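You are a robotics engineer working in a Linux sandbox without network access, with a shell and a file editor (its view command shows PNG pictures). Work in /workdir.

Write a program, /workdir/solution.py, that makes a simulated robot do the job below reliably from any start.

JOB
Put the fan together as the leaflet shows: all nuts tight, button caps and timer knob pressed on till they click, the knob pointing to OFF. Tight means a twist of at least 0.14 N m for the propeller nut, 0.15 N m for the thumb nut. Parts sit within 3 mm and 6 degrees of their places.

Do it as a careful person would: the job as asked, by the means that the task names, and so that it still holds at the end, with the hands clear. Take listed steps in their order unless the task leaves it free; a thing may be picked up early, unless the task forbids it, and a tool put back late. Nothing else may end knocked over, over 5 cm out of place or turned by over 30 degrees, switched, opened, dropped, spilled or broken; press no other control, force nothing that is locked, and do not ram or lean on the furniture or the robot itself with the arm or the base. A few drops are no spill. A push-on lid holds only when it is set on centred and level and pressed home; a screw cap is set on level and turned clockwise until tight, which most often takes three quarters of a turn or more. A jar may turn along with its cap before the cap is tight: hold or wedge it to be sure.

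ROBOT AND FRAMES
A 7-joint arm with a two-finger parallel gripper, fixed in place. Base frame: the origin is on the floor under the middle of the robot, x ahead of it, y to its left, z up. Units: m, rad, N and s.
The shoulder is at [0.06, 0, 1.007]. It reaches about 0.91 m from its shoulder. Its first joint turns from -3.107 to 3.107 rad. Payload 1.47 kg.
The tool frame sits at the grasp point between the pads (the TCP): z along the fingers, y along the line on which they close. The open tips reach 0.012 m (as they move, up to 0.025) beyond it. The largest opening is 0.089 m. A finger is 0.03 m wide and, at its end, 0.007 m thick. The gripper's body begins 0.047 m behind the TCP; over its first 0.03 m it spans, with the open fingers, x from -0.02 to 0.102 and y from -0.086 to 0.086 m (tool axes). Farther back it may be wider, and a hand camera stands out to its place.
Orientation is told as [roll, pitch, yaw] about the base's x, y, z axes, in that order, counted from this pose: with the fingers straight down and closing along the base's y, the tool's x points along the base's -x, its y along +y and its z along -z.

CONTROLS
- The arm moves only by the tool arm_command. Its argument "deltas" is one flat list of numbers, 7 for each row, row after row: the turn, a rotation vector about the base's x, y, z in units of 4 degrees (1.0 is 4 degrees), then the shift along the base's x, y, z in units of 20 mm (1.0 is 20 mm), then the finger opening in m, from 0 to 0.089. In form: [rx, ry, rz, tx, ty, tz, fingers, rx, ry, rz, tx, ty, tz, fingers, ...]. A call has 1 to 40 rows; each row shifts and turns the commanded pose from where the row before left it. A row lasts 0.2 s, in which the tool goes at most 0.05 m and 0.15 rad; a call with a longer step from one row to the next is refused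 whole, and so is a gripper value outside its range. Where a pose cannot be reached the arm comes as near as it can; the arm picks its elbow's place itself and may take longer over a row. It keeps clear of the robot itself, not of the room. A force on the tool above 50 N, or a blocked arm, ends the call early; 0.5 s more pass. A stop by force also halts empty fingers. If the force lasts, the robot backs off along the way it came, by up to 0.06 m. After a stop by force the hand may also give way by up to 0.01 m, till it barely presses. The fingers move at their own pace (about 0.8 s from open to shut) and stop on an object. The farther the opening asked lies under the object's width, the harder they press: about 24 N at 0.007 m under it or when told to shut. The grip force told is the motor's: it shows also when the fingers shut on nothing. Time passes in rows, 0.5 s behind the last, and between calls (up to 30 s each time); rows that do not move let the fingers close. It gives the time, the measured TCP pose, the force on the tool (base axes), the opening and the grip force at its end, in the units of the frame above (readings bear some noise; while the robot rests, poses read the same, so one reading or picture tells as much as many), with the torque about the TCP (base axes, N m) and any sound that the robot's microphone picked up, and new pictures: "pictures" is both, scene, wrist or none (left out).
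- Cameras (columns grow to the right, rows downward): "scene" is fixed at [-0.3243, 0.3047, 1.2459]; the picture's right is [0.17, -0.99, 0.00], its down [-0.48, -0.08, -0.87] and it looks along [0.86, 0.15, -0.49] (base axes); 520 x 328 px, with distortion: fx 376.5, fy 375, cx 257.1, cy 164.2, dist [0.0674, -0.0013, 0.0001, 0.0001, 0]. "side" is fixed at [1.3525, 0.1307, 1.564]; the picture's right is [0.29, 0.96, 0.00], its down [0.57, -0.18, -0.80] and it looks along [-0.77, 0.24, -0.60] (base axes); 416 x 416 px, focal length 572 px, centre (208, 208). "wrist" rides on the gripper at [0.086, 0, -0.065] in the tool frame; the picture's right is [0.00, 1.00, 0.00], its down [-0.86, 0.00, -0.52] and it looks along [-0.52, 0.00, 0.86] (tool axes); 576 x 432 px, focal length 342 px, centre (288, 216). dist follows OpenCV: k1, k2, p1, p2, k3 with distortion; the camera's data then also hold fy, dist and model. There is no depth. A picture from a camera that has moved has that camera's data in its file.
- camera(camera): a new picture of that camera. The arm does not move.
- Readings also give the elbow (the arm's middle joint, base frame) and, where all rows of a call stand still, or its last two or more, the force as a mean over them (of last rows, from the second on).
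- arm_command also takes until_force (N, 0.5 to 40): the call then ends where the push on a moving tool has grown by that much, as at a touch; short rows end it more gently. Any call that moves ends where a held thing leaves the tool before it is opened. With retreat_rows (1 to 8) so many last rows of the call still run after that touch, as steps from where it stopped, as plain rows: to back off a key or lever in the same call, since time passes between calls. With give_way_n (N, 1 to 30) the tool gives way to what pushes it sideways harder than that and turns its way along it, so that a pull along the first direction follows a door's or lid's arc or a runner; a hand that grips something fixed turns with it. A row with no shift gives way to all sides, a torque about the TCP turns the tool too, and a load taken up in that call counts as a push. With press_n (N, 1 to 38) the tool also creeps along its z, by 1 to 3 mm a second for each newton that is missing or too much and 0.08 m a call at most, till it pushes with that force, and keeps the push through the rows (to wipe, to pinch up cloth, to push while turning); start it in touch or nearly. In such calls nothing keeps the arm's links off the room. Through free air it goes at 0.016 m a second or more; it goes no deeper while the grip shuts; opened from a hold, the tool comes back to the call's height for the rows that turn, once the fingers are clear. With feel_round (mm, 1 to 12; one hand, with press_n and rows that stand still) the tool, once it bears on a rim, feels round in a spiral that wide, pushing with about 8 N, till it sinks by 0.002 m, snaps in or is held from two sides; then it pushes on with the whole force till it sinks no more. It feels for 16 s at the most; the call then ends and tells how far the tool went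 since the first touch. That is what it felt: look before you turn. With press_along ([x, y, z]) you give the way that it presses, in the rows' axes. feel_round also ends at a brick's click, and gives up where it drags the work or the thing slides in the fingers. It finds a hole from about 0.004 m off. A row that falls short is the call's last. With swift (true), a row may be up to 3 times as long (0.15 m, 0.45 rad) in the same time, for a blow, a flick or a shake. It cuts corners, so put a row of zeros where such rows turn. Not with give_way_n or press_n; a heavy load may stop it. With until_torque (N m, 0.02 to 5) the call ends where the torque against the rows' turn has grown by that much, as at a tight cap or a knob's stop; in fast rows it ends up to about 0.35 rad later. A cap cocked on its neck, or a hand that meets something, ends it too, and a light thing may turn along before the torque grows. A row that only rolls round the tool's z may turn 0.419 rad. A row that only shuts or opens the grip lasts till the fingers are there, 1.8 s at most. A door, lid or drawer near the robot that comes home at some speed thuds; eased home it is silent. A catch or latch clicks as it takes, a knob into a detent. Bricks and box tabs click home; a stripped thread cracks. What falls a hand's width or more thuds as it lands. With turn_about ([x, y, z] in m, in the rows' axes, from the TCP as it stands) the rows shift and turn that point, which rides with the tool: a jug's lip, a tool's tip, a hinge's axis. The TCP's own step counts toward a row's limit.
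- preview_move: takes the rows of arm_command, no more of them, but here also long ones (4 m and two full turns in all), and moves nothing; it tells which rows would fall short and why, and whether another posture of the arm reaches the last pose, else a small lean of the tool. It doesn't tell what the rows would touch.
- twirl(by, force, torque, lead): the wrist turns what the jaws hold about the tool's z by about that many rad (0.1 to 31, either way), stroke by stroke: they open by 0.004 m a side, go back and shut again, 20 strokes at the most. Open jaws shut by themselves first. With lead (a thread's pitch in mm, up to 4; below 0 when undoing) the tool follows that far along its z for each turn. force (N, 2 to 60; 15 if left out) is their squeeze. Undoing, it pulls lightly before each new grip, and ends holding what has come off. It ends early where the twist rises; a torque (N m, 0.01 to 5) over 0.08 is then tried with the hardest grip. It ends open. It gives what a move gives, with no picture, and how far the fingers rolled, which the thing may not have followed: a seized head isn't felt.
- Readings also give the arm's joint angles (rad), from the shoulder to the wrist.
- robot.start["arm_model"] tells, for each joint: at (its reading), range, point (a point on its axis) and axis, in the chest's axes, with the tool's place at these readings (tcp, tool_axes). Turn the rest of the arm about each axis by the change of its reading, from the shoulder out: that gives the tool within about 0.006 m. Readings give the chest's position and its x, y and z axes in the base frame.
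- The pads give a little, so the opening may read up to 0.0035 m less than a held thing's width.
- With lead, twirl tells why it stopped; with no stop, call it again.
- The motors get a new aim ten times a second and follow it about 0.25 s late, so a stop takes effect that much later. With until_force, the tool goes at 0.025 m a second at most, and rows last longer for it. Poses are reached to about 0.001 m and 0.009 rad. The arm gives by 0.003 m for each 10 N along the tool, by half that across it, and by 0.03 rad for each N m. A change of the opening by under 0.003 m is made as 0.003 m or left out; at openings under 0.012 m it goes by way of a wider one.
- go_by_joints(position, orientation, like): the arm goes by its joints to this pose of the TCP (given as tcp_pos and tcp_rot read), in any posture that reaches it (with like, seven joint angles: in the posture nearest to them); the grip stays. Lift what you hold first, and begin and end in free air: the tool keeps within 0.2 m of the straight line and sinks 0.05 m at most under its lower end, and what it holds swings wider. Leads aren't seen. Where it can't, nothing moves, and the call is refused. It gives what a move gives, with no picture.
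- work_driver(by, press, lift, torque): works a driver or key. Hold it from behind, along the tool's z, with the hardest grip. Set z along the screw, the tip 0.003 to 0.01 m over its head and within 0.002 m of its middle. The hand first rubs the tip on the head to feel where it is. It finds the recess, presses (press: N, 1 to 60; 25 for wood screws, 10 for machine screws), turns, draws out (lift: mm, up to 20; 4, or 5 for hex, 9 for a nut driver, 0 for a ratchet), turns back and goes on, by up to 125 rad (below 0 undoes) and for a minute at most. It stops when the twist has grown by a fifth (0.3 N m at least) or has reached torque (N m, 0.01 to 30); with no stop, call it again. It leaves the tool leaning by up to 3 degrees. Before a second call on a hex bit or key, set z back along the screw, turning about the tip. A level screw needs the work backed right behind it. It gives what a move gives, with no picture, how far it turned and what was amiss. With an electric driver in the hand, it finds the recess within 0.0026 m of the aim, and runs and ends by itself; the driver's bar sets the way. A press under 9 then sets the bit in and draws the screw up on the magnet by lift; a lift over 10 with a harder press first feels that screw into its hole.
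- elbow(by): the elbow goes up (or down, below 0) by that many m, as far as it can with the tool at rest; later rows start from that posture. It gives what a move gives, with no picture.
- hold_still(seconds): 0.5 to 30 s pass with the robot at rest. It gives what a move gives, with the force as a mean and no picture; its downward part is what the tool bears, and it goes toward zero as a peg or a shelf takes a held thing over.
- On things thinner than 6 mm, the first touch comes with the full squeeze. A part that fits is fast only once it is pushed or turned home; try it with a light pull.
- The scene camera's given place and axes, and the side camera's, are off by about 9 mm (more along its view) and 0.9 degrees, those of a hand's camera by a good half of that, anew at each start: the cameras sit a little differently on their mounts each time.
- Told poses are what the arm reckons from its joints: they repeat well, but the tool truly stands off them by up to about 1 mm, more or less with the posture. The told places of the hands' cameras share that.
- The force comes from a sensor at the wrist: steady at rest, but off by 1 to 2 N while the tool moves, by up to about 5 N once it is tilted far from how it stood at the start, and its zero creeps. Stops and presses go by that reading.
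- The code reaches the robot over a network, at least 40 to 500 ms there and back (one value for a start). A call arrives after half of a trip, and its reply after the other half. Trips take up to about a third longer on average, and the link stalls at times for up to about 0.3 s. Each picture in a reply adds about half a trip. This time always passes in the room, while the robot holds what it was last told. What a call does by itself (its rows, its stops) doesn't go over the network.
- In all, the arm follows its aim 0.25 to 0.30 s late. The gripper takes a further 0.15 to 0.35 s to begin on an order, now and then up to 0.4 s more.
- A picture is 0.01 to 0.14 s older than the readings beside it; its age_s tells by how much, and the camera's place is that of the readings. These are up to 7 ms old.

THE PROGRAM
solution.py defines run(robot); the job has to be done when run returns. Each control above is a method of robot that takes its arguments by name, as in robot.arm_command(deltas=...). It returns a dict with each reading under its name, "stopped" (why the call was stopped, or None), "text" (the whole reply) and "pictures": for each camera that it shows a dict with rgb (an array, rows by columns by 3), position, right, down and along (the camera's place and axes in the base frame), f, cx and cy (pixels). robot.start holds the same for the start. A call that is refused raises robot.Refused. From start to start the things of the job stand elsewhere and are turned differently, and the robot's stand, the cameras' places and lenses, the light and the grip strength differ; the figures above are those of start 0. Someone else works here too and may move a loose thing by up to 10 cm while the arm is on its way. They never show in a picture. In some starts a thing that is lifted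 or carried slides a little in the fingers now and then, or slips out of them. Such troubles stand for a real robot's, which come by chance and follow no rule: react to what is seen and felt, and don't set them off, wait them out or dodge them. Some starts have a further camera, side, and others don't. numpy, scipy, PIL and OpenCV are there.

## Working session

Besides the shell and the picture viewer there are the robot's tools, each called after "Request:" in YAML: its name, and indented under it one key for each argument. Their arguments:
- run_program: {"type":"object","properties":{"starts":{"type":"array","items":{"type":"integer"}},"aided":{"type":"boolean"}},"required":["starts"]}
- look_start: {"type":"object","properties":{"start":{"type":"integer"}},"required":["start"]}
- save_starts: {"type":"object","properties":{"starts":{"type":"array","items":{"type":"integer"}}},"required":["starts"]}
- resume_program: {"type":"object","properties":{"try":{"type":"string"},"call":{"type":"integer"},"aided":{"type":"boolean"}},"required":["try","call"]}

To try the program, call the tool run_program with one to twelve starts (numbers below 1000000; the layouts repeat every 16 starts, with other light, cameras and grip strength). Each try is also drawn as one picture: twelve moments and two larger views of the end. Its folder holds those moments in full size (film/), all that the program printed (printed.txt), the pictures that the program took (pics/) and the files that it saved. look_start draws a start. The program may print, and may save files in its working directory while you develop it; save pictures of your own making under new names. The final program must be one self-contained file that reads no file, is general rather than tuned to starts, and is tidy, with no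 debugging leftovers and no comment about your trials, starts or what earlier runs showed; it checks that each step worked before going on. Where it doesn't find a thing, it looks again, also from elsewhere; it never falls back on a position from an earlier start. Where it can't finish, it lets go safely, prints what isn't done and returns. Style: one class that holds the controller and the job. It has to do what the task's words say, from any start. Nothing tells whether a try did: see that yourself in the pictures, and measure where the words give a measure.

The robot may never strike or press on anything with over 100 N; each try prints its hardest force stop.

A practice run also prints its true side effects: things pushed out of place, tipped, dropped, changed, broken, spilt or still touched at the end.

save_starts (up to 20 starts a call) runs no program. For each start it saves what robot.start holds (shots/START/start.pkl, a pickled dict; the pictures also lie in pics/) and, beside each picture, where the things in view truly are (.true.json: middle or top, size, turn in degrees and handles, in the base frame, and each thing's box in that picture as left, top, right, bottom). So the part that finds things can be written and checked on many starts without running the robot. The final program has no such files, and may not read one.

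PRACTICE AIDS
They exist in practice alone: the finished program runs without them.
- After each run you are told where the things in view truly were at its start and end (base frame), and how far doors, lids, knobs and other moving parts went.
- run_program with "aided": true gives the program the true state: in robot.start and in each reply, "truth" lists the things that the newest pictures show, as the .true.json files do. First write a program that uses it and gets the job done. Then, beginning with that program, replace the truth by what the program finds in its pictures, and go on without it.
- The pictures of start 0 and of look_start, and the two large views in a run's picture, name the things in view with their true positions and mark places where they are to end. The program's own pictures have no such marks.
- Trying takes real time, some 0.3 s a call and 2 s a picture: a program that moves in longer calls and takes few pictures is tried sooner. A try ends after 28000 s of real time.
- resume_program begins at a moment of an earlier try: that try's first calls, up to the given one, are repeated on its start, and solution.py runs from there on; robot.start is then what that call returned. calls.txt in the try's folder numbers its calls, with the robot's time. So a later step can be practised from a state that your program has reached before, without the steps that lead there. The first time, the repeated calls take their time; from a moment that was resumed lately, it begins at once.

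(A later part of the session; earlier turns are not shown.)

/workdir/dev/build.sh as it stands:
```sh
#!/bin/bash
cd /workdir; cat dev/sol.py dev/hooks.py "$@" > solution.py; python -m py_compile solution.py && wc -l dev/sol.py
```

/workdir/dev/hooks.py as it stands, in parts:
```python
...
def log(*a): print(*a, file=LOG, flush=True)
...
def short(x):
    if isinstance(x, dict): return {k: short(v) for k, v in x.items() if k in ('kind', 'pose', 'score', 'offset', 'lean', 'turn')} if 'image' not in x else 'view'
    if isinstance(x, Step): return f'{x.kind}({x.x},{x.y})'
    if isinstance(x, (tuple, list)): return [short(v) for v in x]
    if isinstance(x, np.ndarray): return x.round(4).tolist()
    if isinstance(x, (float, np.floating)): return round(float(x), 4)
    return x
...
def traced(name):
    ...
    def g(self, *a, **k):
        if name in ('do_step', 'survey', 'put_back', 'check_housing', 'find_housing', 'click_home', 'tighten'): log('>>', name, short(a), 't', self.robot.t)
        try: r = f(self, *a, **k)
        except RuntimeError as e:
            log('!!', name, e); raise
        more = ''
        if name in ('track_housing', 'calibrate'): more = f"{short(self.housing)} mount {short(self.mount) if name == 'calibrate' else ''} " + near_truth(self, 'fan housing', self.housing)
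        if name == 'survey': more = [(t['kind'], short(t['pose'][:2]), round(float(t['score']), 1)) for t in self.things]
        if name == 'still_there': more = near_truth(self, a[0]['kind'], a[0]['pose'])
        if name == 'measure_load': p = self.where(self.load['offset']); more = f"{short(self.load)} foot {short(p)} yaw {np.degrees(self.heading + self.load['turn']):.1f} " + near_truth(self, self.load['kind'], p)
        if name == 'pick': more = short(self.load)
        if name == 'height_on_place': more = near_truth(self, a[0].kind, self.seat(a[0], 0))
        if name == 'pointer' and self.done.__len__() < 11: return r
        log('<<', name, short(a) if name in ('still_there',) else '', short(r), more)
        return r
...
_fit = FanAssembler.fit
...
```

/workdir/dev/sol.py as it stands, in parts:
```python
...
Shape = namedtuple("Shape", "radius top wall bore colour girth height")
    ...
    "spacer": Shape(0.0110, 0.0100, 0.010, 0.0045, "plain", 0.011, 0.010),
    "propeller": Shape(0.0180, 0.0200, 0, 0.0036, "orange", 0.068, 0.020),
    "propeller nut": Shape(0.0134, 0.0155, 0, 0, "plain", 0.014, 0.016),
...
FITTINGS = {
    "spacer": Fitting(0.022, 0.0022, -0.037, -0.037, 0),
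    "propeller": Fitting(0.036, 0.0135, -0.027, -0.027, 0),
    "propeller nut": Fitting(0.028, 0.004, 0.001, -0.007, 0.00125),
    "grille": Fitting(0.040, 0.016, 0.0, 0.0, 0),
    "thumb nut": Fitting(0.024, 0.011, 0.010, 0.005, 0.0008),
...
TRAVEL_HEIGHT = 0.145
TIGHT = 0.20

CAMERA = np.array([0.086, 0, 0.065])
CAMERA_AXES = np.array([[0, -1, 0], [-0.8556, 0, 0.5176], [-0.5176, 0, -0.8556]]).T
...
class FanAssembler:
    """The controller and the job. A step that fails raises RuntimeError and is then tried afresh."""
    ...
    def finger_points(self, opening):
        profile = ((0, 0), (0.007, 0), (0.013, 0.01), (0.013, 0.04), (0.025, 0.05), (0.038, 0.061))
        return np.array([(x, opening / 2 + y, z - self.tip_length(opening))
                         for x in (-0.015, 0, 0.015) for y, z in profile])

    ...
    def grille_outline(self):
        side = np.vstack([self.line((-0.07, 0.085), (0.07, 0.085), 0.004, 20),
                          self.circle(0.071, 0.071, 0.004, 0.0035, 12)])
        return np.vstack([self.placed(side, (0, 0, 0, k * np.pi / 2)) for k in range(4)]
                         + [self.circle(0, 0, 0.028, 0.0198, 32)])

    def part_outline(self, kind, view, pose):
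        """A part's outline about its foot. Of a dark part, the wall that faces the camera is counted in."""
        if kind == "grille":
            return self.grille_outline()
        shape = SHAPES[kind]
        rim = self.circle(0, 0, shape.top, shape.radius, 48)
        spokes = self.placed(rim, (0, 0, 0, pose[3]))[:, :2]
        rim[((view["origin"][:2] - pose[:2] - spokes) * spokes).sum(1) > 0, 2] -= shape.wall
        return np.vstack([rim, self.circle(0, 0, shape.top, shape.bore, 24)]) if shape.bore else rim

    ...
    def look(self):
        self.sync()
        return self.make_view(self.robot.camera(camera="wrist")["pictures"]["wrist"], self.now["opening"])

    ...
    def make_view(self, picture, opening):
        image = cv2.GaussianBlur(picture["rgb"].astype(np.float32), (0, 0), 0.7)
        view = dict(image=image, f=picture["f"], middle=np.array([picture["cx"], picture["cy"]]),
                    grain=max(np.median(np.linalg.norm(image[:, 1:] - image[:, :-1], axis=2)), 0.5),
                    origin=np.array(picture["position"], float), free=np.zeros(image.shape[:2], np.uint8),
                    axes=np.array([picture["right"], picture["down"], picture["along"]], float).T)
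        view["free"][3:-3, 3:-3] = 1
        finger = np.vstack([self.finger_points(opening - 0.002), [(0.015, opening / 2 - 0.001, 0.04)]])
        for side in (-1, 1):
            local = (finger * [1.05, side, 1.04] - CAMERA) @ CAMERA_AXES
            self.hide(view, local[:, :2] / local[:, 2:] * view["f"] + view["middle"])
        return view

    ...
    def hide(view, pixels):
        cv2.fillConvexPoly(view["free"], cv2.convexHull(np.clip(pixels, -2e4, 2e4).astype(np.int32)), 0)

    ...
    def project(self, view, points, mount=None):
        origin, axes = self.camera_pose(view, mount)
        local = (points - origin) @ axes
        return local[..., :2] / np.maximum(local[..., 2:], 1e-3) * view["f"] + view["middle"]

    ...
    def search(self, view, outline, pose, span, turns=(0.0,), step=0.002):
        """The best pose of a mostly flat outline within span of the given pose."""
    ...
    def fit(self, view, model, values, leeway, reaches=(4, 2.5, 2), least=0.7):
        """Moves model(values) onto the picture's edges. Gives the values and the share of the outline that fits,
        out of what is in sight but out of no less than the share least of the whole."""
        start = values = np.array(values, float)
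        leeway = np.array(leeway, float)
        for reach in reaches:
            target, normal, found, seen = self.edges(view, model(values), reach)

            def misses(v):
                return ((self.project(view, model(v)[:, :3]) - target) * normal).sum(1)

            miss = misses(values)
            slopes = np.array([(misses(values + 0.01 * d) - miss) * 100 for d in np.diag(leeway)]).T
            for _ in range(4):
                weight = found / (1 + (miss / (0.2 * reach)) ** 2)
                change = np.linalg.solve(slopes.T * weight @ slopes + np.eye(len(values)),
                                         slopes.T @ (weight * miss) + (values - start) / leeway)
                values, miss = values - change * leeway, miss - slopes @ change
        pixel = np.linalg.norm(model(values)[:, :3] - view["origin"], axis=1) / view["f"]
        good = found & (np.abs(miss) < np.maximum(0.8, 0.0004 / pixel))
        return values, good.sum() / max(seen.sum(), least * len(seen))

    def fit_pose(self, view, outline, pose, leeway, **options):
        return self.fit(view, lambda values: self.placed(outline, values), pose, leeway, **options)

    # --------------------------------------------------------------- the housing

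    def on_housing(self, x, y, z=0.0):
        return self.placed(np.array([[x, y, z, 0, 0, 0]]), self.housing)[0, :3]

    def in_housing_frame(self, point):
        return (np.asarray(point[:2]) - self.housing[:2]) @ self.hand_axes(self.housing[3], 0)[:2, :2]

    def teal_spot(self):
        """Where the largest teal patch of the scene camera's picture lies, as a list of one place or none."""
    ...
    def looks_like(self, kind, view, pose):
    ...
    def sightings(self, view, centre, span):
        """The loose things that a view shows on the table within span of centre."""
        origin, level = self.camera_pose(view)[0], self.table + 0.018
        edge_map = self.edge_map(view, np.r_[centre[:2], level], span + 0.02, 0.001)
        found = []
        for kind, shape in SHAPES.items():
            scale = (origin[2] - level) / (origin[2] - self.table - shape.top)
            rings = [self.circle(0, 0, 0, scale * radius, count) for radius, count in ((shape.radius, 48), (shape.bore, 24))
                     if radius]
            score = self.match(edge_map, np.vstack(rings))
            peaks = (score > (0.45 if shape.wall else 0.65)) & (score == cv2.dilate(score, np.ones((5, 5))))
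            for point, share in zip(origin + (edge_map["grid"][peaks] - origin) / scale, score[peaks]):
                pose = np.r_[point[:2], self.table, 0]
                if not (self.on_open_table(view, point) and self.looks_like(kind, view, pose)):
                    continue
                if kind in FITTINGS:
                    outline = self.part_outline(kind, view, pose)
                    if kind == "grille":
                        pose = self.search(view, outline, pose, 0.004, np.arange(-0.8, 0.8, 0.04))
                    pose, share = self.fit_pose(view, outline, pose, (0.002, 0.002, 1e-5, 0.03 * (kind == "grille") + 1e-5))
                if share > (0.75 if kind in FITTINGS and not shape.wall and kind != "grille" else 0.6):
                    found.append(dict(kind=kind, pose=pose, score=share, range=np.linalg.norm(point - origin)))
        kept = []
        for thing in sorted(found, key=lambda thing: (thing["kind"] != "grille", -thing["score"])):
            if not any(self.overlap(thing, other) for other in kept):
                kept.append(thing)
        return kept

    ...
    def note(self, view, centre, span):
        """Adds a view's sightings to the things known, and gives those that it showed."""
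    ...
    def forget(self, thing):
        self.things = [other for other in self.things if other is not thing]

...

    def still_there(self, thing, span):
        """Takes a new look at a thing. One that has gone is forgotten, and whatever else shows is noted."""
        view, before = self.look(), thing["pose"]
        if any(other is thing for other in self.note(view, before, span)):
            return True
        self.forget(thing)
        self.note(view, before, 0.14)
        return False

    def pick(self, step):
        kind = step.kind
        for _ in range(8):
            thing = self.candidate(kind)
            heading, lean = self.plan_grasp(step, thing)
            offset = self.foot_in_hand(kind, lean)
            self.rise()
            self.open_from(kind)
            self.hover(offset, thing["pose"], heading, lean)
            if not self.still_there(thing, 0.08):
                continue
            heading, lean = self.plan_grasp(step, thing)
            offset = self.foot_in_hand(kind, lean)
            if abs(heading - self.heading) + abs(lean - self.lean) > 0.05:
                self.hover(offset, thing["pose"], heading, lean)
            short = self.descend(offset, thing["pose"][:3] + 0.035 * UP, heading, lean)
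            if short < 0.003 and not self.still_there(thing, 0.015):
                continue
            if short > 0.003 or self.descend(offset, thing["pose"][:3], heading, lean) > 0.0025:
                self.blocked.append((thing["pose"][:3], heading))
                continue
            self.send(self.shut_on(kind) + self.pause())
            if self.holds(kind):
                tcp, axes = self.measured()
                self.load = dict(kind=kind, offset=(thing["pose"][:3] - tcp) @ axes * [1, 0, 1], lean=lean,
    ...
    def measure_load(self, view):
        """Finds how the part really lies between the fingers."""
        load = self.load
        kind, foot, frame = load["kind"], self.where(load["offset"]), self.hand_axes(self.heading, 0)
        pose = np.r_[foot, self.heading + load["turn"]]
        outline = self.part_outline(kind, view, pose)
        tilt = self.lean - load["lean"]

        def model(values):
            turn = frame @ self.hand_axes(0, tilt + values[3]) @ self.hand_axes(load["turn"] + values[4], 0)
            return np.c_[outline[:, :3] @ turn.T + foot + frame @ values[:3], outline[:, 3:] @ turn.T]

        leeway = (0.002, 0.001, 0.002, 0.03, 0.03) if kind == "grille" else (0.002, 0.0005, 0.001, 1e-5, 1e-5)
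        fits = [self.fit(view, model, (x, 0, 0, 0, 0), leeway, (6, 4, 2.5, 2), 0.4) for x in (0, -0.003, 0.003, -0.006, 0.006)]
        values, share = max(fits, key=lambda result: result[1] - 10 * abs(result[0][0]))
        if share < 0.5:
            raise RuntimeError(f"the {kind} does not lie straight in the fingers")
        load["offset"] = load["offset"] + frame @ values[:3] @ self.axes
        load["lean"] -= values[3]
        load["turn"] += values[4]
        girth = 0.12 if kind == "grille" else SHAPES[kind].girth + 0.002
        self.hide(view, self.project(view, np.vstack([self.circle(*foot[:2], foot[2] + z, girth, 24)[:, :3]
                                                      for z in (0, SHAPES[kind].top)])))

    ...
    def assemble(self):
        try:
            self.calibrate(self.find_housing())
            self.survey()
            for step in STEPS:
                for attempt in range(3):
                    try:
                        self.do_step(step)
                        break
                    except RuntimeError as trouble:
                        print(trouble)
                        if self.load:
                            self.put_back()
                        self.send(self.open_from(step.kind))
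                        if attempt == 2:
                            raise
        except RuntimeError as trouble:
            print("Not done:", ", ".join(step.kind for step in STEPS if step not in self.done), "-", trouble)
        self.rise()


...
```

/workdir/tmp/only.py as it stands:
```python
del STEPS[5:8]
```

View /workdir/tmp/a.png

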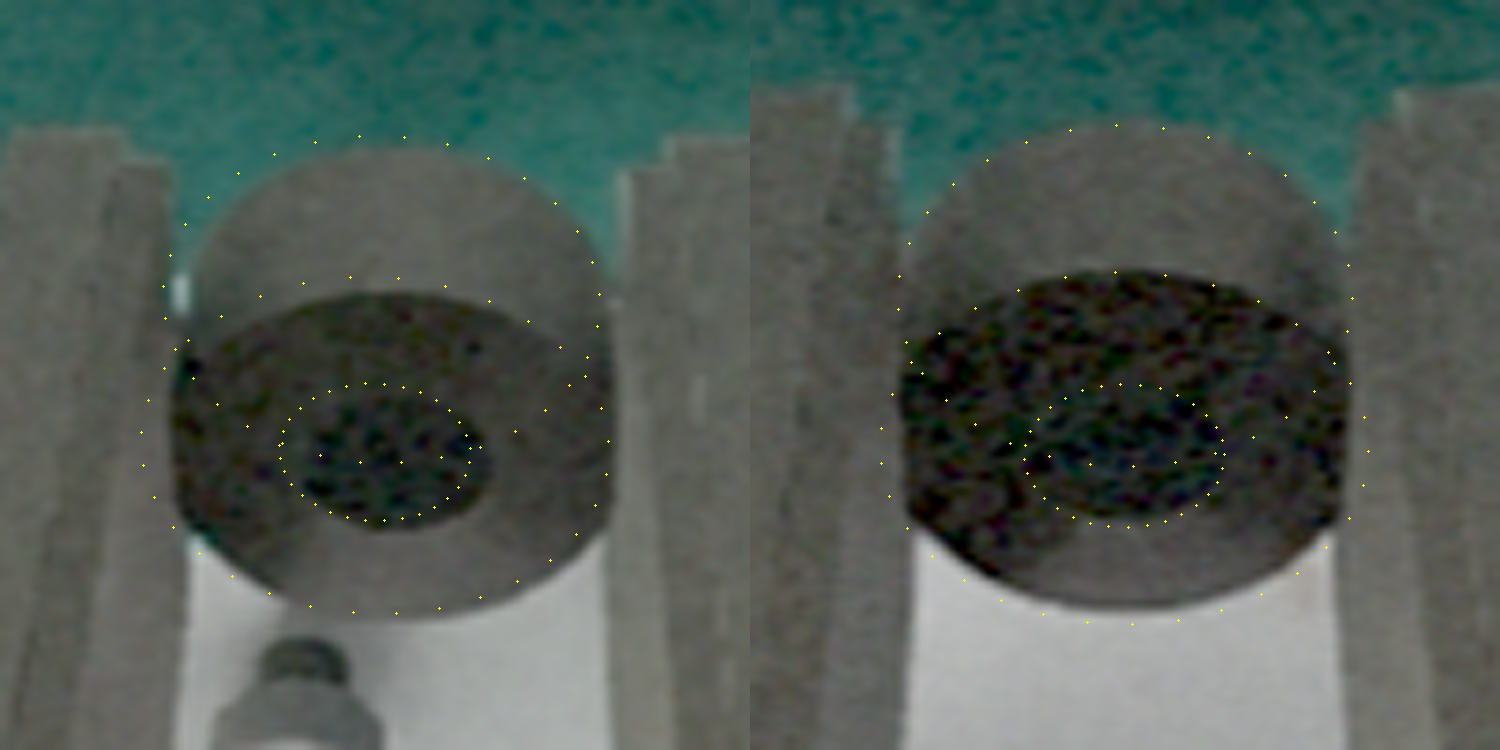

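```bash
cd /workdir && python - <<'E'
s=open('dev/sol.py').read()
s=s.replace('Shape(0.0180, 0.0200, 0, 0.0036,','Shape(0.0180, 0.0200, 0, 0.0042,')
s=s.replace('''        finger = np.vstack([self.finger_points(opening - 0.002), [(0.015, opening / 2 - 0.001, 0.04)]])
        for side in (-1, 1):
            local = (finger * [1.05, side, 1.04] - CAMERA) @ CAMERA_AXES
            self.hide(view, local[:, :2] / local[:, 2:] * view["f"] + view["middle"])
''','''        finger = np.vstack([self.finger_points(opening - 0.005), [(0.015, opening / 2 - 0.0025, 0.04)]])
        for side in (-1, 1):
            points = (finger * [1.05, side, 1.04] - CAMERA) @ CAMERA_AXES @ view["axes"].T + view["origin"]
            self.hide(view, self.project(view, points))
''')
a=s.index("    def still_there("); b=s.index("    def pick(")
s=s[:a]+'''    def still_there(self, thing, close):
        """Takes a new look at a thing. One that has gone is forgotten, and whatever else shows is noted."""
        view, kind, before = self.look(), thing["kind"], thing["pose"]
        if close:
            pose, share = self.fit_part(kind, view, before)
            if share > 0.45 and np.linalg.norm((pose - before)[:2]) < 0.003 and self.looks_like(kind, view, pose):
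                thing["pose"] = pose
                return True
        elif any(other is thing for other in self.note(view, before, 0.07)):
            return True
        self.forget(thing)
        self.note(view, before, 0.13)
        return False

'''+s[b:]
s=s.replace("self.still_there(thing, 0.08)","self.still_there(thing, close=False)").replace("self.still_there(thing, 0.015)","self.still_there(thing, close=True)")
s=s.replace('''                if kind in FITTINGS:
                    outline = self.part_outline(kind, view, pose)
                    if kind == "grille":
                        pose = self.search(view, outline, pose, 0.004, np.arange(-0.8, 0.8, 0.04))
                    pose, share = self.fit_pose(view, outline, pose, (0.002, 0.002, 1e-5, 0.03 * (kind == "grille") + 1e-5))
''','''                if kind == "grille":
                    pose = self.search(view, self.grille_outline(), pose, 0.004, np.arange(-0.8, 0.8, 0.04))
                if kind in FITTINGS:
                    pose, share = self.fit_part(kind, view, pose)
''')
s=s.replace('''    # --------------------------------------------------------------- the housing
''','''    def fit_part(self, kind, view, pose, **options):
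        leeway = (0.002, 0.002, 1e-5, 0.03 if kind == "grille" else 1e-5)
        return self.fit_pose(view, self.part_outline(kind, view, pose), pose, leeway, **options)

    # --------------------------------------------------------------- the housing
''')
s=s.replace("(0.002, 0.0005, 0.001, 1e-5, 1e-5)","(0.002, 0.001, 1e-4, 1e-5, 1e-5)")
s=s.replace("for _ in range(8):\n            thing","for _ in range(4):\n            thing").replace("for attempt in range(3):","for attempt in range(TRIES):").replace("attempt == 2","attempt == TRIES - 1").replace("TIGHT = 0.20\n","TIGHT = 0.20\nTRIES = 3\n")
open('dev/sol.py','w').write(s)
s=open('dev/hooks.py').read()
s=s.replace("short(a) if name in ('still_there',) else ''","short(a) if name in ('still_there',) else ''")
s+='''
def _fit2(self, *a, **k):
    r = _fit(self, *a, **k); self.shares = getattr(self, 'shares', [])[-7:] + [round(float(r[1]), 2)]; return r
FanAssembler.fit = _fit2
'''
s=s.replace("        log('<<', name,","        if name in ('track_housing','measure_load','height_on_place','still_there'): more += f' shares {self.shares[-5:]}'\n        log('<<', name,")
open('dev/hooks.py','w').write(s)
E
printf 'del STEPS[6:8]\nTRIES=2\n' > tmp/only.py; dev/build.sh tmp/only.py
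```

```text
944 dev/sol.py
```

Request:
run_program:
  starts: [16,17,18,24]
  aided: true

```text
start 16: the program ran to its end; ended at 368 s after 160 calls; force stops 0; side effects: none; picture: runs/027_start16/film.png
truly, at the start (base frame, m): shaft spacer middle [0.297, 0.386, 0.745], turned 95.0 degrees; orange propeller middle [0.645, 0.419, 0.75], turned 39.0 degrees; front grille middle [0.55, 0.613, 0.757], turned 0.0 degrees; propeller nut middle [0.393, 0.44, 0.748], turned -11.0 degrees; thumb nut middle [0.141, 0.346, 0.751], turned -76.0 degrees; thumb nut middle [0.111, 0.423, 0.751], turned -170.0 degrees; thumb nut middle [0.336, 0.437, 0.751], turned 101.0 degrees; thumb nut middle [0.193, 0.384, 0.751], turned 174.0 degrees; red button cap middle [0.257, 0.37, 0.747], turned -173.0 degrees; white button cap middle [0.143, 0.483, 0.747], turned 65.0 degrees; blue button cap middle [0.469, 0.465, 0.747], turned 134.0 degrees; timer knob middle [0.438, 0.382, 0.749], turned 83.0 degrees
truly, at the end (base frame, m): shaft spacer middle [0.285, 0.565, 0.773], turned 132.0 degrees; orange propeller middle [0.287, 0.566, 0.788], turned -47.0 degrees; front grille middle [0.55, 0.613, 0.757], turned 0.0 degrees; propeller nut middle [0.312, 0.569, 0.799], turned 63.0 degrees; thumb nut middle [0.141, 0.346, 0.751], turned -76.0 degrees; thumb nut middle [0.111, 0.423, 0.751], turned -170.0 degrees; thumb nut middle [0.336, 0.437, 0.751], turned 101.0 degrees; thumb nut middle [0.193, 0.384, 0.751], turned 174.0 degrees; red button cap middle [0.257, 0.37, 0.747], turned -173.0 degrees; white button cap middle [0.143, 0.483, 0.747], turned 65.0 degrees; blue button cap middle [0.469, 0.465, 0.747], turned 134.0 degrees; timer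 knob middle [0.438, 0.382, 0.749], turned 83.0 degrees; glass chimney middle [0.095, 0.63, 0.802], turned 0.0 degrees; smoke cap middle [0.09, 0.49, 0.754], turned 0.0 degrees; filler cap middle [0.045, 0.41, 0.748], turned 0.0 degrees; lamp tank middle [-0.056, 0.56, 0.773], turned 0.0 degrees
the fingers lost the propeller nut
the propeller nut was not found
Not done: propeller nut, grille, thumb nut, thumb nut, blue cap, white cap, red cap, knob - the propeller nut was not found
done 2 sim 367.5 real 337

start 17: the program ran to its end; ended at 264 s after 136 calls; force stops 0; side effects: none; picture: runs/027_start17/film.png
truly, at the start (base frame, m): shaft spacer middle [0.262, 0.456, 0.745], turned -172.0 degrees; orange propeller middle [0.638, 0.484, 0.75], turned -105.0 degrees; front grille middle [0.554, 0.686, 0.757], turned 2.0 degrees; propeller nut middle [0.093, 0.481, 0.748], turned -150.0 degrees; thumb nut middle [0.509, 0.467, 0.751], turned -148.0 degrees; thumb nut middle [0.139, 0.65, 0.751], turned 141.0 degrees; thumb nut middle [0.355, 0.439, 0.751], turned 80.0 degrees; thumb nut middle [0.169, 0.508, 0.751], turned -109.0 degrees; red button cap middle [0.283, 0.537, 0.747], turned 9.0 degrees; white button cap middle [0.468, 0.556, 0.747], turned 17.0 degrees; blue button cap middle [0.15, 0.583, 0.747], turned 166.0 degrees; timer knob middle [0.397, 0.514, 0.749], turned -111.0 degrees; filler cap middle [0.045, 0.51, 0.748], turned 0.0 degrees; smoke cap middle [0.09, 0.59, 0.754], turned 0.0 degrees; cork seal middle [-0.025, 0.51, 0.744], turned 0.0 degrees; fan housing middle [0.313, 0.665, 0.781], turned 0.0 degrees
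truly, at the end (base frame, m): shaft spacer middle [0.285, 0.663, 0.773], turned -111.0 degrees; orange propeller middle [0.284, 0.66, 0.788], turned -155.0 degrees; front grille middle [0.554, 0.686, 0.757], turned 2.0 degrees; propeller nut middle [0.309, 0.661, 0.802], turned -38.0 degrees; thumb nut middle [0.509, 0.467, 0.751], turned -148.0 degrees; thumb nut middle [0.139, 0.65, 0.751], turned 141.0 degrees; thumb nut middle [0.355, 0.439, 0.751], turned 80.0 degrees; thumb nut middle [0.169, 0.508, 0.751], turned -109.0 degrees; red button cap middle [0.283, 0.537, 0.747], turned 9.0 degrees; white button cap middle [0.468, 0.556, 0.747], turned 17.0 degrees; blue button cap middle [0.15, 0.583, 0.747], turned 166.0 degrees; timer knob middle [0.397, 0.514, 0.749], turned -111.0 degrees; glass chimney middle [0.095, 0.73, 0.802], turned 0.0 degrees; smoke cap middle [0.09, 0.59, 0.754], turned 0.0 degrees; filler cap middle [0.045, 0.51, 0.748], turned 0.0 degrees; lamp tank middle [-0.056, 0.66, 0.773], turned 0.0 degrees
the fingers lost the propeller nut
the propeller nut was not found
Not done: propeller nut, grille, thumb nut, thumb nut, blue cap, white cap, red cap, knob - the propeller nut was not found
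done 2 sim 264.1 real 257

start 18: the program ran to its end; ended at 201 s after 106 calls; force stops 0; side effects: none; picture: runs/027_start18/film.png
truly, at the start (base frame, m): shaft spacer middle [0.06, 0.371, 0.745], turned 87.0 degrees; orange propeller middle [0.542, 0.419, 0.75], turned 80.0 degrees; front grille middle [0.5, 0.613, 0.757], turned 0.0 degrees; propeller nut middle [0.054, 0.422, 0.748], turned 26.0 degrees; thumb nut middle [0.152, 0.342, 0.751], turned -89.0 degrees; thumb nut middle [0.107, 0.505, 0.751], turned 101.0 degrees; thumb nut middle [0.126, 0.424, 0.751], turned 158.0 degrees; thumb nut middle [0.228, 0.364, 0.751], turned -6.0 degrees; red button cap middle [0.418, 0.424, 0.747], turned 156.0 degrees; white button cap middle [0.433, 0.49, 0.747], turned 14.0 degrees; blue button cap middle [0.259, 0.425, 0.747], turned 22.0 degrees; timer knob middle [0.398, 0.374, 0.749], turned 71.0 degrees; fan housing middle [0.263, 0.565, 0.781], turned 0.0 degrees; smoke cap middle [0.04, 0.49, 0.754], turned 0.0 degrees; glass chimney middle [0.045, 0.63, 0.802], turned 0.0 degrees; leaflet middle [0.335, 0.794, 0.873], turned 0.0 degrees
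truly, at the end (base frame, m): shaft spacer middle [0.235, 0.565, 0.773], turned 92.0 degrees; orange propeller middle [0.236, 0.564, 0.788], turned -133.0 degrees; front grille middle [0.5, 0.613, 0.757], turned 0.0 degrees; propeller nut middle [0.242, 0.536, 0.798], turned -8.0 degrees; thumb nut middle [0.152, 0.342, 0.751], turned -89.0 degrees; thumb nut middle [0.107, 0.505, 0.751], turned 101.0 degrees; thumb nut middle [0.126, 0.424, 0.751], turned 158.0 degrees; thumb nut middle [0.228, 0.364, 0.751], turned -6.0 degrees; red button cap middle [0.418, 0.424, 0.747], turned 156.0 degrees; white button cap middle [0.433, 0.49, 0.747], turned 14.0 degrees; blue button cap middle [0.259, 0.425, 0.747], turned 22.0 degrees; timer knob middle [0.398, 0.374, 0.749], turned 71.0 degrees; glass chimney middle [0.045, 0.63, 0.802], turned 0.0 degrees; smoke cap middle [0.04, 0.49, 0.754], turned 0.0 degrees; filler cap middle [-0.005, 0.41, 0.748], turned 0.0 degrees; lamp tank middle [-0.106, 0.56, 0.773], turned 0.0 degrees
the fingers lost the propeller nut
the propeller nut was not found
Not done: propeller nut, grille, thumb nut, thumb nut, blue cap, white cap, red cap, knob - the propeller nut was not found
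done 2 sim 200.8 real 206

start 24: the program ran to its end; ended at 232 s after 111 calls; force stops 0; side effects: none; picture: runs/027_start24/film.png
truly, at the start (base frame, m): shaft spacer middle [0.429, 0.429, 0.745], turned -5.0 degrees; orange propeller middle [0.65, 0.478, 0.75], turned -74.0 degrees; front grille middle [0.6, 0.663, 0.757], turned 0.0 degrees; propeller nut middle [0.525, 0.457, 0.748], turned -4.0 degrees; thumb nut middle [0.314, 0.409, 0.751], turned -10.0 degrees; thumb nut middle [0.198, 0.561, 0.751], turned 35.0 degrees; thumb nut middle [0.357, 0.436, 0.751], turned 178.0 degrees; thumb nut middle [0.286, 0.458, 0.751], turned -85.0 degrees; red button cap middle [0.235, 0.453, 0.747], turned 84.0 degrees; white button cap middle [0.48, 0.468, 0.747], turned -71.0 degrees; blue button cap middle [0.354, 0.486, 0.747], turned 35.0 degrees; timer knob middle [0.408, 0.485, 0.749], turned 84.0 degrees; smoke cap middle [0.14, 0.54, 0.754], turned 0.0 degrees; glass chimney middle [0.145, 0.68, 0.802], turned 0.0 degrees; filler cap middle [0.095, 0.46, 0.748], turned 0.0 degrees; fan housing middle [0.363, 0.615, 0.781], turned 0.0 degrees
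truly, at the end (base frame, m): shaft spacer middle [0.335, 0.612, 0.773], turned 166.0 degrees; orange propeller middle [0.334, 0.611, 0.788], turned 177.0 degrees; front grille middle [0.6, 0.663, 0.757], turned 0.0 degrees; propeller nut middle [0.358, 0.598, 0.801], turned 105.0 degrees; thumb nut middle [0.314, 0.409, 0.751], turned -10.0 degrees; thumb nut middle [0.198, 0.561, 0.751], turned 35.0 degrees; thumb nut middle [0.357, 0.436, 0.751], turned 178.0 degrees; thumb nut middle [0.286, 0.458, 0.751], turned -85.0 degrees; red button cap middle [0.235, 0.453, 0.747], turned 84.0 degrees; white button cap middle [0.48, 0.468, 0.747], turned -71.0 degrees; blue button cap middle [0.354, 0.486, 0.747], turned 35.0 degrees; timer knob middle [0.408, 0.485, 0.749], turned 84.0 degrees; glass chimney middle [0.145, 0.68, 0.802], turned 0.0 degrees; smoke cap middle [0.14, 0.54, 0.754], turned 0.0 degrees; filler cap middle [0.095, 0.46, 0.748], turned 0.0 degrees; lamp tank middle [-0.006, 0.61, 0.773], turned 0.0 degrees
the fingers lost the propeller nut
the propeller nut was not found
Not done: propeller nut, grille, thumb nut, thumb nut, blue cap, white cap, red cap, knob - the propeller nut was not found
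done 2 sim 232.2 real 227
```

```bash
cd /workdir && cat > dev/sec.sh <<'E'
#!/bin/bash
# sec.sh run from-pattern to-pattern
d=$(ls -d /workdir/runs/*$1 | tail -1); awk -v a="$2" -v b="$3" 'index($0,a){on=1} on{print} on&&b!=""&&index($0,b)&&!index($0,a){exit}' $d/log.txt | sed -E 's/stopped in row ([0-9]+): (the force on the tool changed|the torque grew|it sank and bears).*(asked; the|as much a|held from t|commanded po)[a-z ]{0,12}/r\1 \2/; s/'"'"'//g' | grep -v "picture$\|plan_grasp" | cut -c1-${4:-230}
E
chmod +x dev/sec.sh; for s in 16 18 24; do echo "== $s"; dev/sec.sh 027_start$s "do_step ['propeller(" "!! do_step" | grep -v "still_there" | awk '/<< pick/{on=1} />> do_step/{on=0} on'; done
```

```text
== 16
<< pick  None {kind: propeller, offset: [-0.0037, -0.0, -0.0394], lean: 0.1, turn: -0.6178}
  #55 117.2 10  p [0.2863, 0.5637, 0.9254] r [-0.003, 0.1, -1.953] F [-0.5, -0.2, -0.7] T -0.01 op 0.0355 27.2  
<< measure_load  None {kind: propeller, offset: [-0.0034, -0.0009, -0.0394], lean: 0.1, turn: -0.6178} foot [0.2872, 0.5639, 0.8858] yaw 32.7 TRUTH [0.285, 0.565] z 0.885 yaw 77.0 tilt 0 shares [0.96, 0.94, 0.94, 0.3, 0.23]
<< track_housing  True [0.2853, 0.5645, 0.8057, -0.004] mount  TRUTH [0.312, 0.565] z 0.74 yaw 0.0 tilt 0 shares [0.94, 0.3, 0.23, 0.99, 0.99]
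  #57 121.1 3 {until_force: 4} p [0.2837, 0.5651, 0.8717] r [-0.003, 0.1, -1.953] F [-0.1, -0.5, 0.0] T 0.01 op 0.0355 26.5  
<< descend  0.0004 
  #58 123.9 3 {until_force: 4} p [0.2842, 0.5643, 0.8376] r [0.005, 0.106, -1.951] F [-0.3, 0.5, -0.8] T 0.0 op 0.0355 27.1 STOP r3 the force on the tool changed
<< descend  0.0213 
  #59 131.4 8 {press_n: 10, feel_round: 4} p [0.2854, 0.5657, 0.8184] r [-0.002, 0.086, -1.941] F [-0.2, -0.8, 1.2] T 0.0 op 0.0355 26.9 STOP r8 it sank and bearsnt since the first touch: [0.0009, 0.001, 0.0]
  #60 133.1 2  p [0.2857, 0.567, 0.8185] r [0.0, 0.086, -1.941] F [-0.2, -0.3, -0.3] T 0.0 op 0.0483 0.1  
  #61 134.5 2  p [0.2853, 0.5661, 0.9118] r [0.0, 0.087, -1.941] F [-0.2, -0.4, -0.6] T 0.01 op 0.0483 0.0  
  #62 135.8 2  p [0.2879, 0.5719, 0.9058] r [0.0, 0.099, -1.953] F [0.0, -0.2, -0.5] T 0.01 op 0.0483 0.1  
<< track_housing  True [0.2851, 0.5645, 0.8057, -0.0049] mount  TRUTH [0.313, 0.565] z 0.74 yaw 0.0 tilt 0 shares [0.23, 0.99, 0.99, 1.0, 1.0]
<< height_on_place  -0.0283 TRUTH [0.283, 0.567] z 0.778 yaw 78.0 tilt 0 shares [1.0, 0.81, 0.81, 0.22, 0.28]
<< do_step  None 
<< pick  None {kind: propeller nut, offset: [-0.0003, 0.0, -0.0283], lean: 0.0, turn: -1.4234}
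  #119 267.5 18  p [0.2848, 0.5647, 0.9141] r [0.0, -0.005, 0.443] F [-0.1, -0.3, -0.2] T 0.0 op 0.0282 27.7  
<< measure_load  None {kind: propeller nut, offset: [0.0023, 0.0002, -0.0282], lean: 0.0, turn: -1.4234} foot [0.283, 0.5636, 0.8858] yaw 123.8 TRUTH [0.288, 0.566] z 0.885 yaw 113.0 tilt 0 shares [0.52, 0.31, 0.56, 0.3, 0.5]
<< track_housing  True [0.2848, 0.5649, 0.8057, -0.0064] mount  TRUTH [0.313, 0.565] z 0.74 yaw 0.0 tilt 0 shares [0.56, 0.3, 0.5, 0.97, 0.97]
  #121 271.5 3 {until_force: 4} p [0.2865, 0.5657, 0.8598] r [0.007, 0.0, 0.452] F [-0.1, -0.2, 0.1] T 0.0 op 0.0282 27.8  
<< descend  -0.0002 
  #122 273.9 2 {until_force: 4} p [0.2864, 0.5668, 0.835] r [-0.005, 0.002, 0.452] F [-0.3, -0.2, 0.5] T 0.02 op 0.0282 27.5 STOP r2 the force on the tool changed
<< descend  0.002 
  #123 284.8 38 {until_torque: 0.15} p [0.2838, 0.567, 0.8351] r [-0.001, 0.002, 1.934] F [-0.7, -0.1, 3.0] T 0.02 op 0.0282 27.5  
  #124 289.9 15  p [0.2847, 0.5645, 0.8361] r [0.0, -0.003, 0.45] F [0.1, -0.8, 2.3] T -0.01 op 0.0189 0.3  
!! do_step the fingers lost the propeller nut
== 18
<< pick  None {kind: propeller, offset: [-0.0001, 0.0, -0.0378], lean: 0.0, turn: -0.7125}
  #50 86.4 9  p [0.2351, 0.5653, 0.9241] r [0.002, 0.004, -1.876] F [-0.5, 0.2, -0.5] T 0.0 op 0.0356 27.1  
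<< measure_load  None {kind: propeller, offset: [0.0003, -0.0001, -0.0378], lean: -0.0, turn: -0.7125} foot [0.2354, 0.5657, 0.8863] yaw 31.7 TRUTH [0.233, 0.565] z 0.885 yaw 111.0 tilt 0 shares [0.98, 0.98, 0.98, 0.11, 0.18]
<< track_housing  True [0.2352, 0.5647, 0.8057, -0.0027] mount  TRUTH [0.263, 0.565] z 0.74 yaw 0.0 tilt 0 shares [0.98, 0.11, 0.18, 0.95, 0.95]
  #52 89.8 3 {until_force: 4} p [0.235, 0.5635, 0.8691] r [0.002, 0.002, -1.868] F [-0.1, -0.3, -0.2] T 0.0 op 0.0356 26.7  
<< descend  -0.0004 
  #53 93.1 3 {until_force: 4} p [0.2354, 0.5646, 0.8163] r [-0.005, -0.002, -1.867] F [-0.3, 0.1, 0.9] T 0.01 op 0.0356 27.3 STOP r3 the force on the tool changed
<< descend  0.0018 
  #54 94.6 2  p [0.2355, 0.5646, 0.8163] r [-0.005, -0.002, -1.867] F [-0.2, 0.1, 0.6] T 0.01 op 0.0475 0.0  
  #55 95.9 3  p [0.2351, 0.5646, 0.9106] r [0.005, -0.002, -1.874] F [-0.1, 0.0, -0.1] T 0.0 op 0.0475 0.2  
  #56 96.9 2  p [0.2365, 0.5715, 0.9069] r [0.002, 0.098, -1.874] F [0.2, 0.2, 0.2] T 0.01 op 0.0475 0.0  
<< track_housing  True [0.2349, 0.5647, 0.8057, -0.0031] mount  TRUTH [0.263, 0.565] z 0.74 yaw 0.0 tilt 0 shares [0.18, 0.95, 0.95, 0.98, 0.98]
<< height_on_place  -0.027 TRUTH [0.233, 0.565] z 0.778 yaw 112.0 tilt 0 shares [0.98, 0.86, 0.86, 0.88, 0.19]
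<< do_step  None 
<< pick  None {kind: propeller nut, offset: [-0.0003, -0.0, -0.0297], lean: 0.0, turn: -1.587}
  #65 115.9 18  p [0.2349, 0.5642, 0.9159] r [0.0, 0.004, 0.53] F [-0.5, 0.1, 0.4] T 0.02 op 0.0266 26.9  
<< measure_load  None {kind: propeller nut, offset: [0.0029, -0.0006, -0.0297], lean: 0.0, turn: -1.587} foot [0.232, 0.5632, 0.8862] yaw 119.4 TRUTH [0.237, 0.566] z 0.886 yaw 145.0 tilt 0 shares [0.44, 0.52, 0.52, 0.42, 0.67]
<< track_housing  True [0.2346, 0.5651, 0.8057, -0.0041] mount  TRUTH [0.263, 0.565] z 0.74 yaw 0.0 tilt 0 shares [0.52, 0.42, 0.67, 0.97, 0.97]
  #67 119.3 3 {until_force: 4} p [0.2368, 0.5666, 0.8607] r [-0.002, -0.005, 0.531] F [0.0, 0.3, 0.2] T 0.01 op 0.0266 27.4  
<< descend  -0.0007 
  #68 121.5 2 {until_force: 4} p [0.2379, 0.5659, 0.8362] r [0.0, 0.005, 0.531] F [0.0, 0.2, 0.6] T 0.01 op 0.0266 27.4 STOP r2 the force on the tool changed
<< descend  0.0018 
  #69 130.2 38 {until_torque: 0.15} p [0.2339, 0.5674, 0.8362] r [0.002, -0.002, 2.009] F [-0.2, 0.1, 3.6] T 0.01 op 0.0266 27.2  
  #70 135.1 15  p [0.2346, 0.5647, 0.8347] r [-0.004, -0.004, 0.525] F [-0.2, 0.3, -0.1] T 0.01 op 0.0187 0.1  
!! do_step the fingers lost the propeller nut
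== 24
<< pick  None {kind: propeller, offset: [-0.0107, 0.0, -0.0398], lean: 0.28, turn: -0.6823}
  #50 97.2 9  p [0.3353, 0.6143, 0.9264] r [0.007, 0.279, -1.997] F [-0.1, 0.0, -0.6] T 0.0 op 0.0333 27.6  
<< measure_load  None {kind: propeller, offset: [-0.0101, -0.0002, -0.04], lean: 0.28, turn: -0.6823} foot [0.3363, 0.6153, 0.8851] yaw 26.5 TRUTH [0.338, 0.616] z 0.884 yaw -47.0 tilt 0 shares [0.86, 0.17, 0.84, 0.09, 0.24]
<< track_housing  True [0.3352, 0.6149, 0.806, -0.0012] mount  TRUTH [0.363, 0.615] z 0.74 yaw 0.0 tilt 0 shares [0.84, 0.09, 0.24, 0.99, 0.99]
  #52 100.7 3 {until_force: 4} p [0.3352, 0.6129, 0.8737] r [-0.002, 0.281, -1.991] F [-0.1, -0.2, -0.3] T 0.0 op 0.0333 27.5  
<< descend  0.0005 
  #53 103.4 3 {until_force: 4} p [0.3347, 0.6143, 0.8404] r [-0.002, 0.281, -1.991] F [-0.4, -0.1, 0.6] T -0.01 op 0.0333 27.3 STOP r3 the force on the tool changed
<< descend  0.0222 
  #54 113.2 8 {press_n: 10, feel_round: 4} p [0.3357, 0.6108, 0.8202] r [-0.009, 0.302, -1.991] F [-0.4, -0.5, 0.7] T -0.02 op 0.0333 27.1 STOP r8 it sank and bearsnt since the first touch: [0.0007, -0.0035, 0.0002]
  #55 114.9 2  p [0.3356, 0.6108, 0.8202] r [-0.009, 0.302, -1.99] F [-0.4, 0.2, -0.3] T -0.01 op 0.0484 0.0  
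  #56 116.2 3  p [0.3348, 0.6114, 0.9139] r [0.002, 0.3, -1.986] F [-0.4, 0.3, 0.2] T -0.01 op 0.0484 0.0  
  #57 117.6 3  p [0.3376, 0.6222, 0.9066] r [0.0, 0.097, -1.99] F [-0.3, 0.2, 0.2] T 0.0 op 0.0484 0.0  
<< track_housing  True [0.3353, 0.6121, 0.806, 0.0053] mount  TRUTH [0.363, 0.612] z 0.74 yaw 0.0 tilt 0 shares [0.24, 0.99, 0.99, 0.97, 0.97]
<< height_on_place  -0.0281 TRUTH [0.338, 0.614] z 0.778 yaw -46.0 tilt 0 shares [0.97, 0.81, 0.81, 0.19, 0.25]
<< do_step  None 
<< pick  None {kind: propeller nut, offset: [0.0003, 0.0, -0.0291], lean: 0.0, turn: -0.4751}
  #66 138.8 25  p [0.3352, 0.6117, 0.915] r [0.002, 0.002, 0.403] F [-0.3, 0.1, 0.1] T 0.0 op 0.0269 27.5  
<< measure_load  None {kind: propeller nut, offset: [0.0038, -0.0004, -0.0291], lean: 0.0, turn: -0.4751} foot [0.3315, 0.6106, 0.8859] yaw 175.9 TRUTH [0.337, 0.613] z 0.885 yaw 173.0 tilt 0 shares [0.44, 0.37, 0.52, 0.29, 0.6]
<< track_housing  True [0.3351, 0.6123, 0.806, 0.0042] mount  TRUTH [0.363, 0.612] z 0.74 yaw 0.0 tilt 0 shares [0.52, 0.29, 0.6, 0.88, 0.88]
  #68 142.5 3 {until_force: 4} p [0.3397, 0.6139, 0.8611] r [0.004, 0.0, 0.41] F [-0.3, 0.4, 0.0] T 0.0 op 0.0269 27.6  
<< descend  -0.0 
  #69 144.8 2 {until_force: 4} p [0.3385, 0.6131, 0.8358] r [-0.009, 0.004, 0.41] F [-0.5, 0.5, 0.5] T 0.0 op 0.0269 26.8 STOP r2 the force on the tool changed
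<< descend  0.0017 
  #70 154.1 38 {until_torque: 0.15} p [0.3329, 0.6157, 0.8359] r [0.0, -0.004, 1.881] F [-0.2, 0.4, 2.6] T -0.01 op 0.0269 27.5  
  #71 159.3 15  p [0.3355, 0.6128, 0.8381] r [0.003, -0.009, 0.403] F [-0.2, -1.3, 5.4] T -0.01 op 0.0196 0.7  
!! do_step the fingers lost the propeller nut
```

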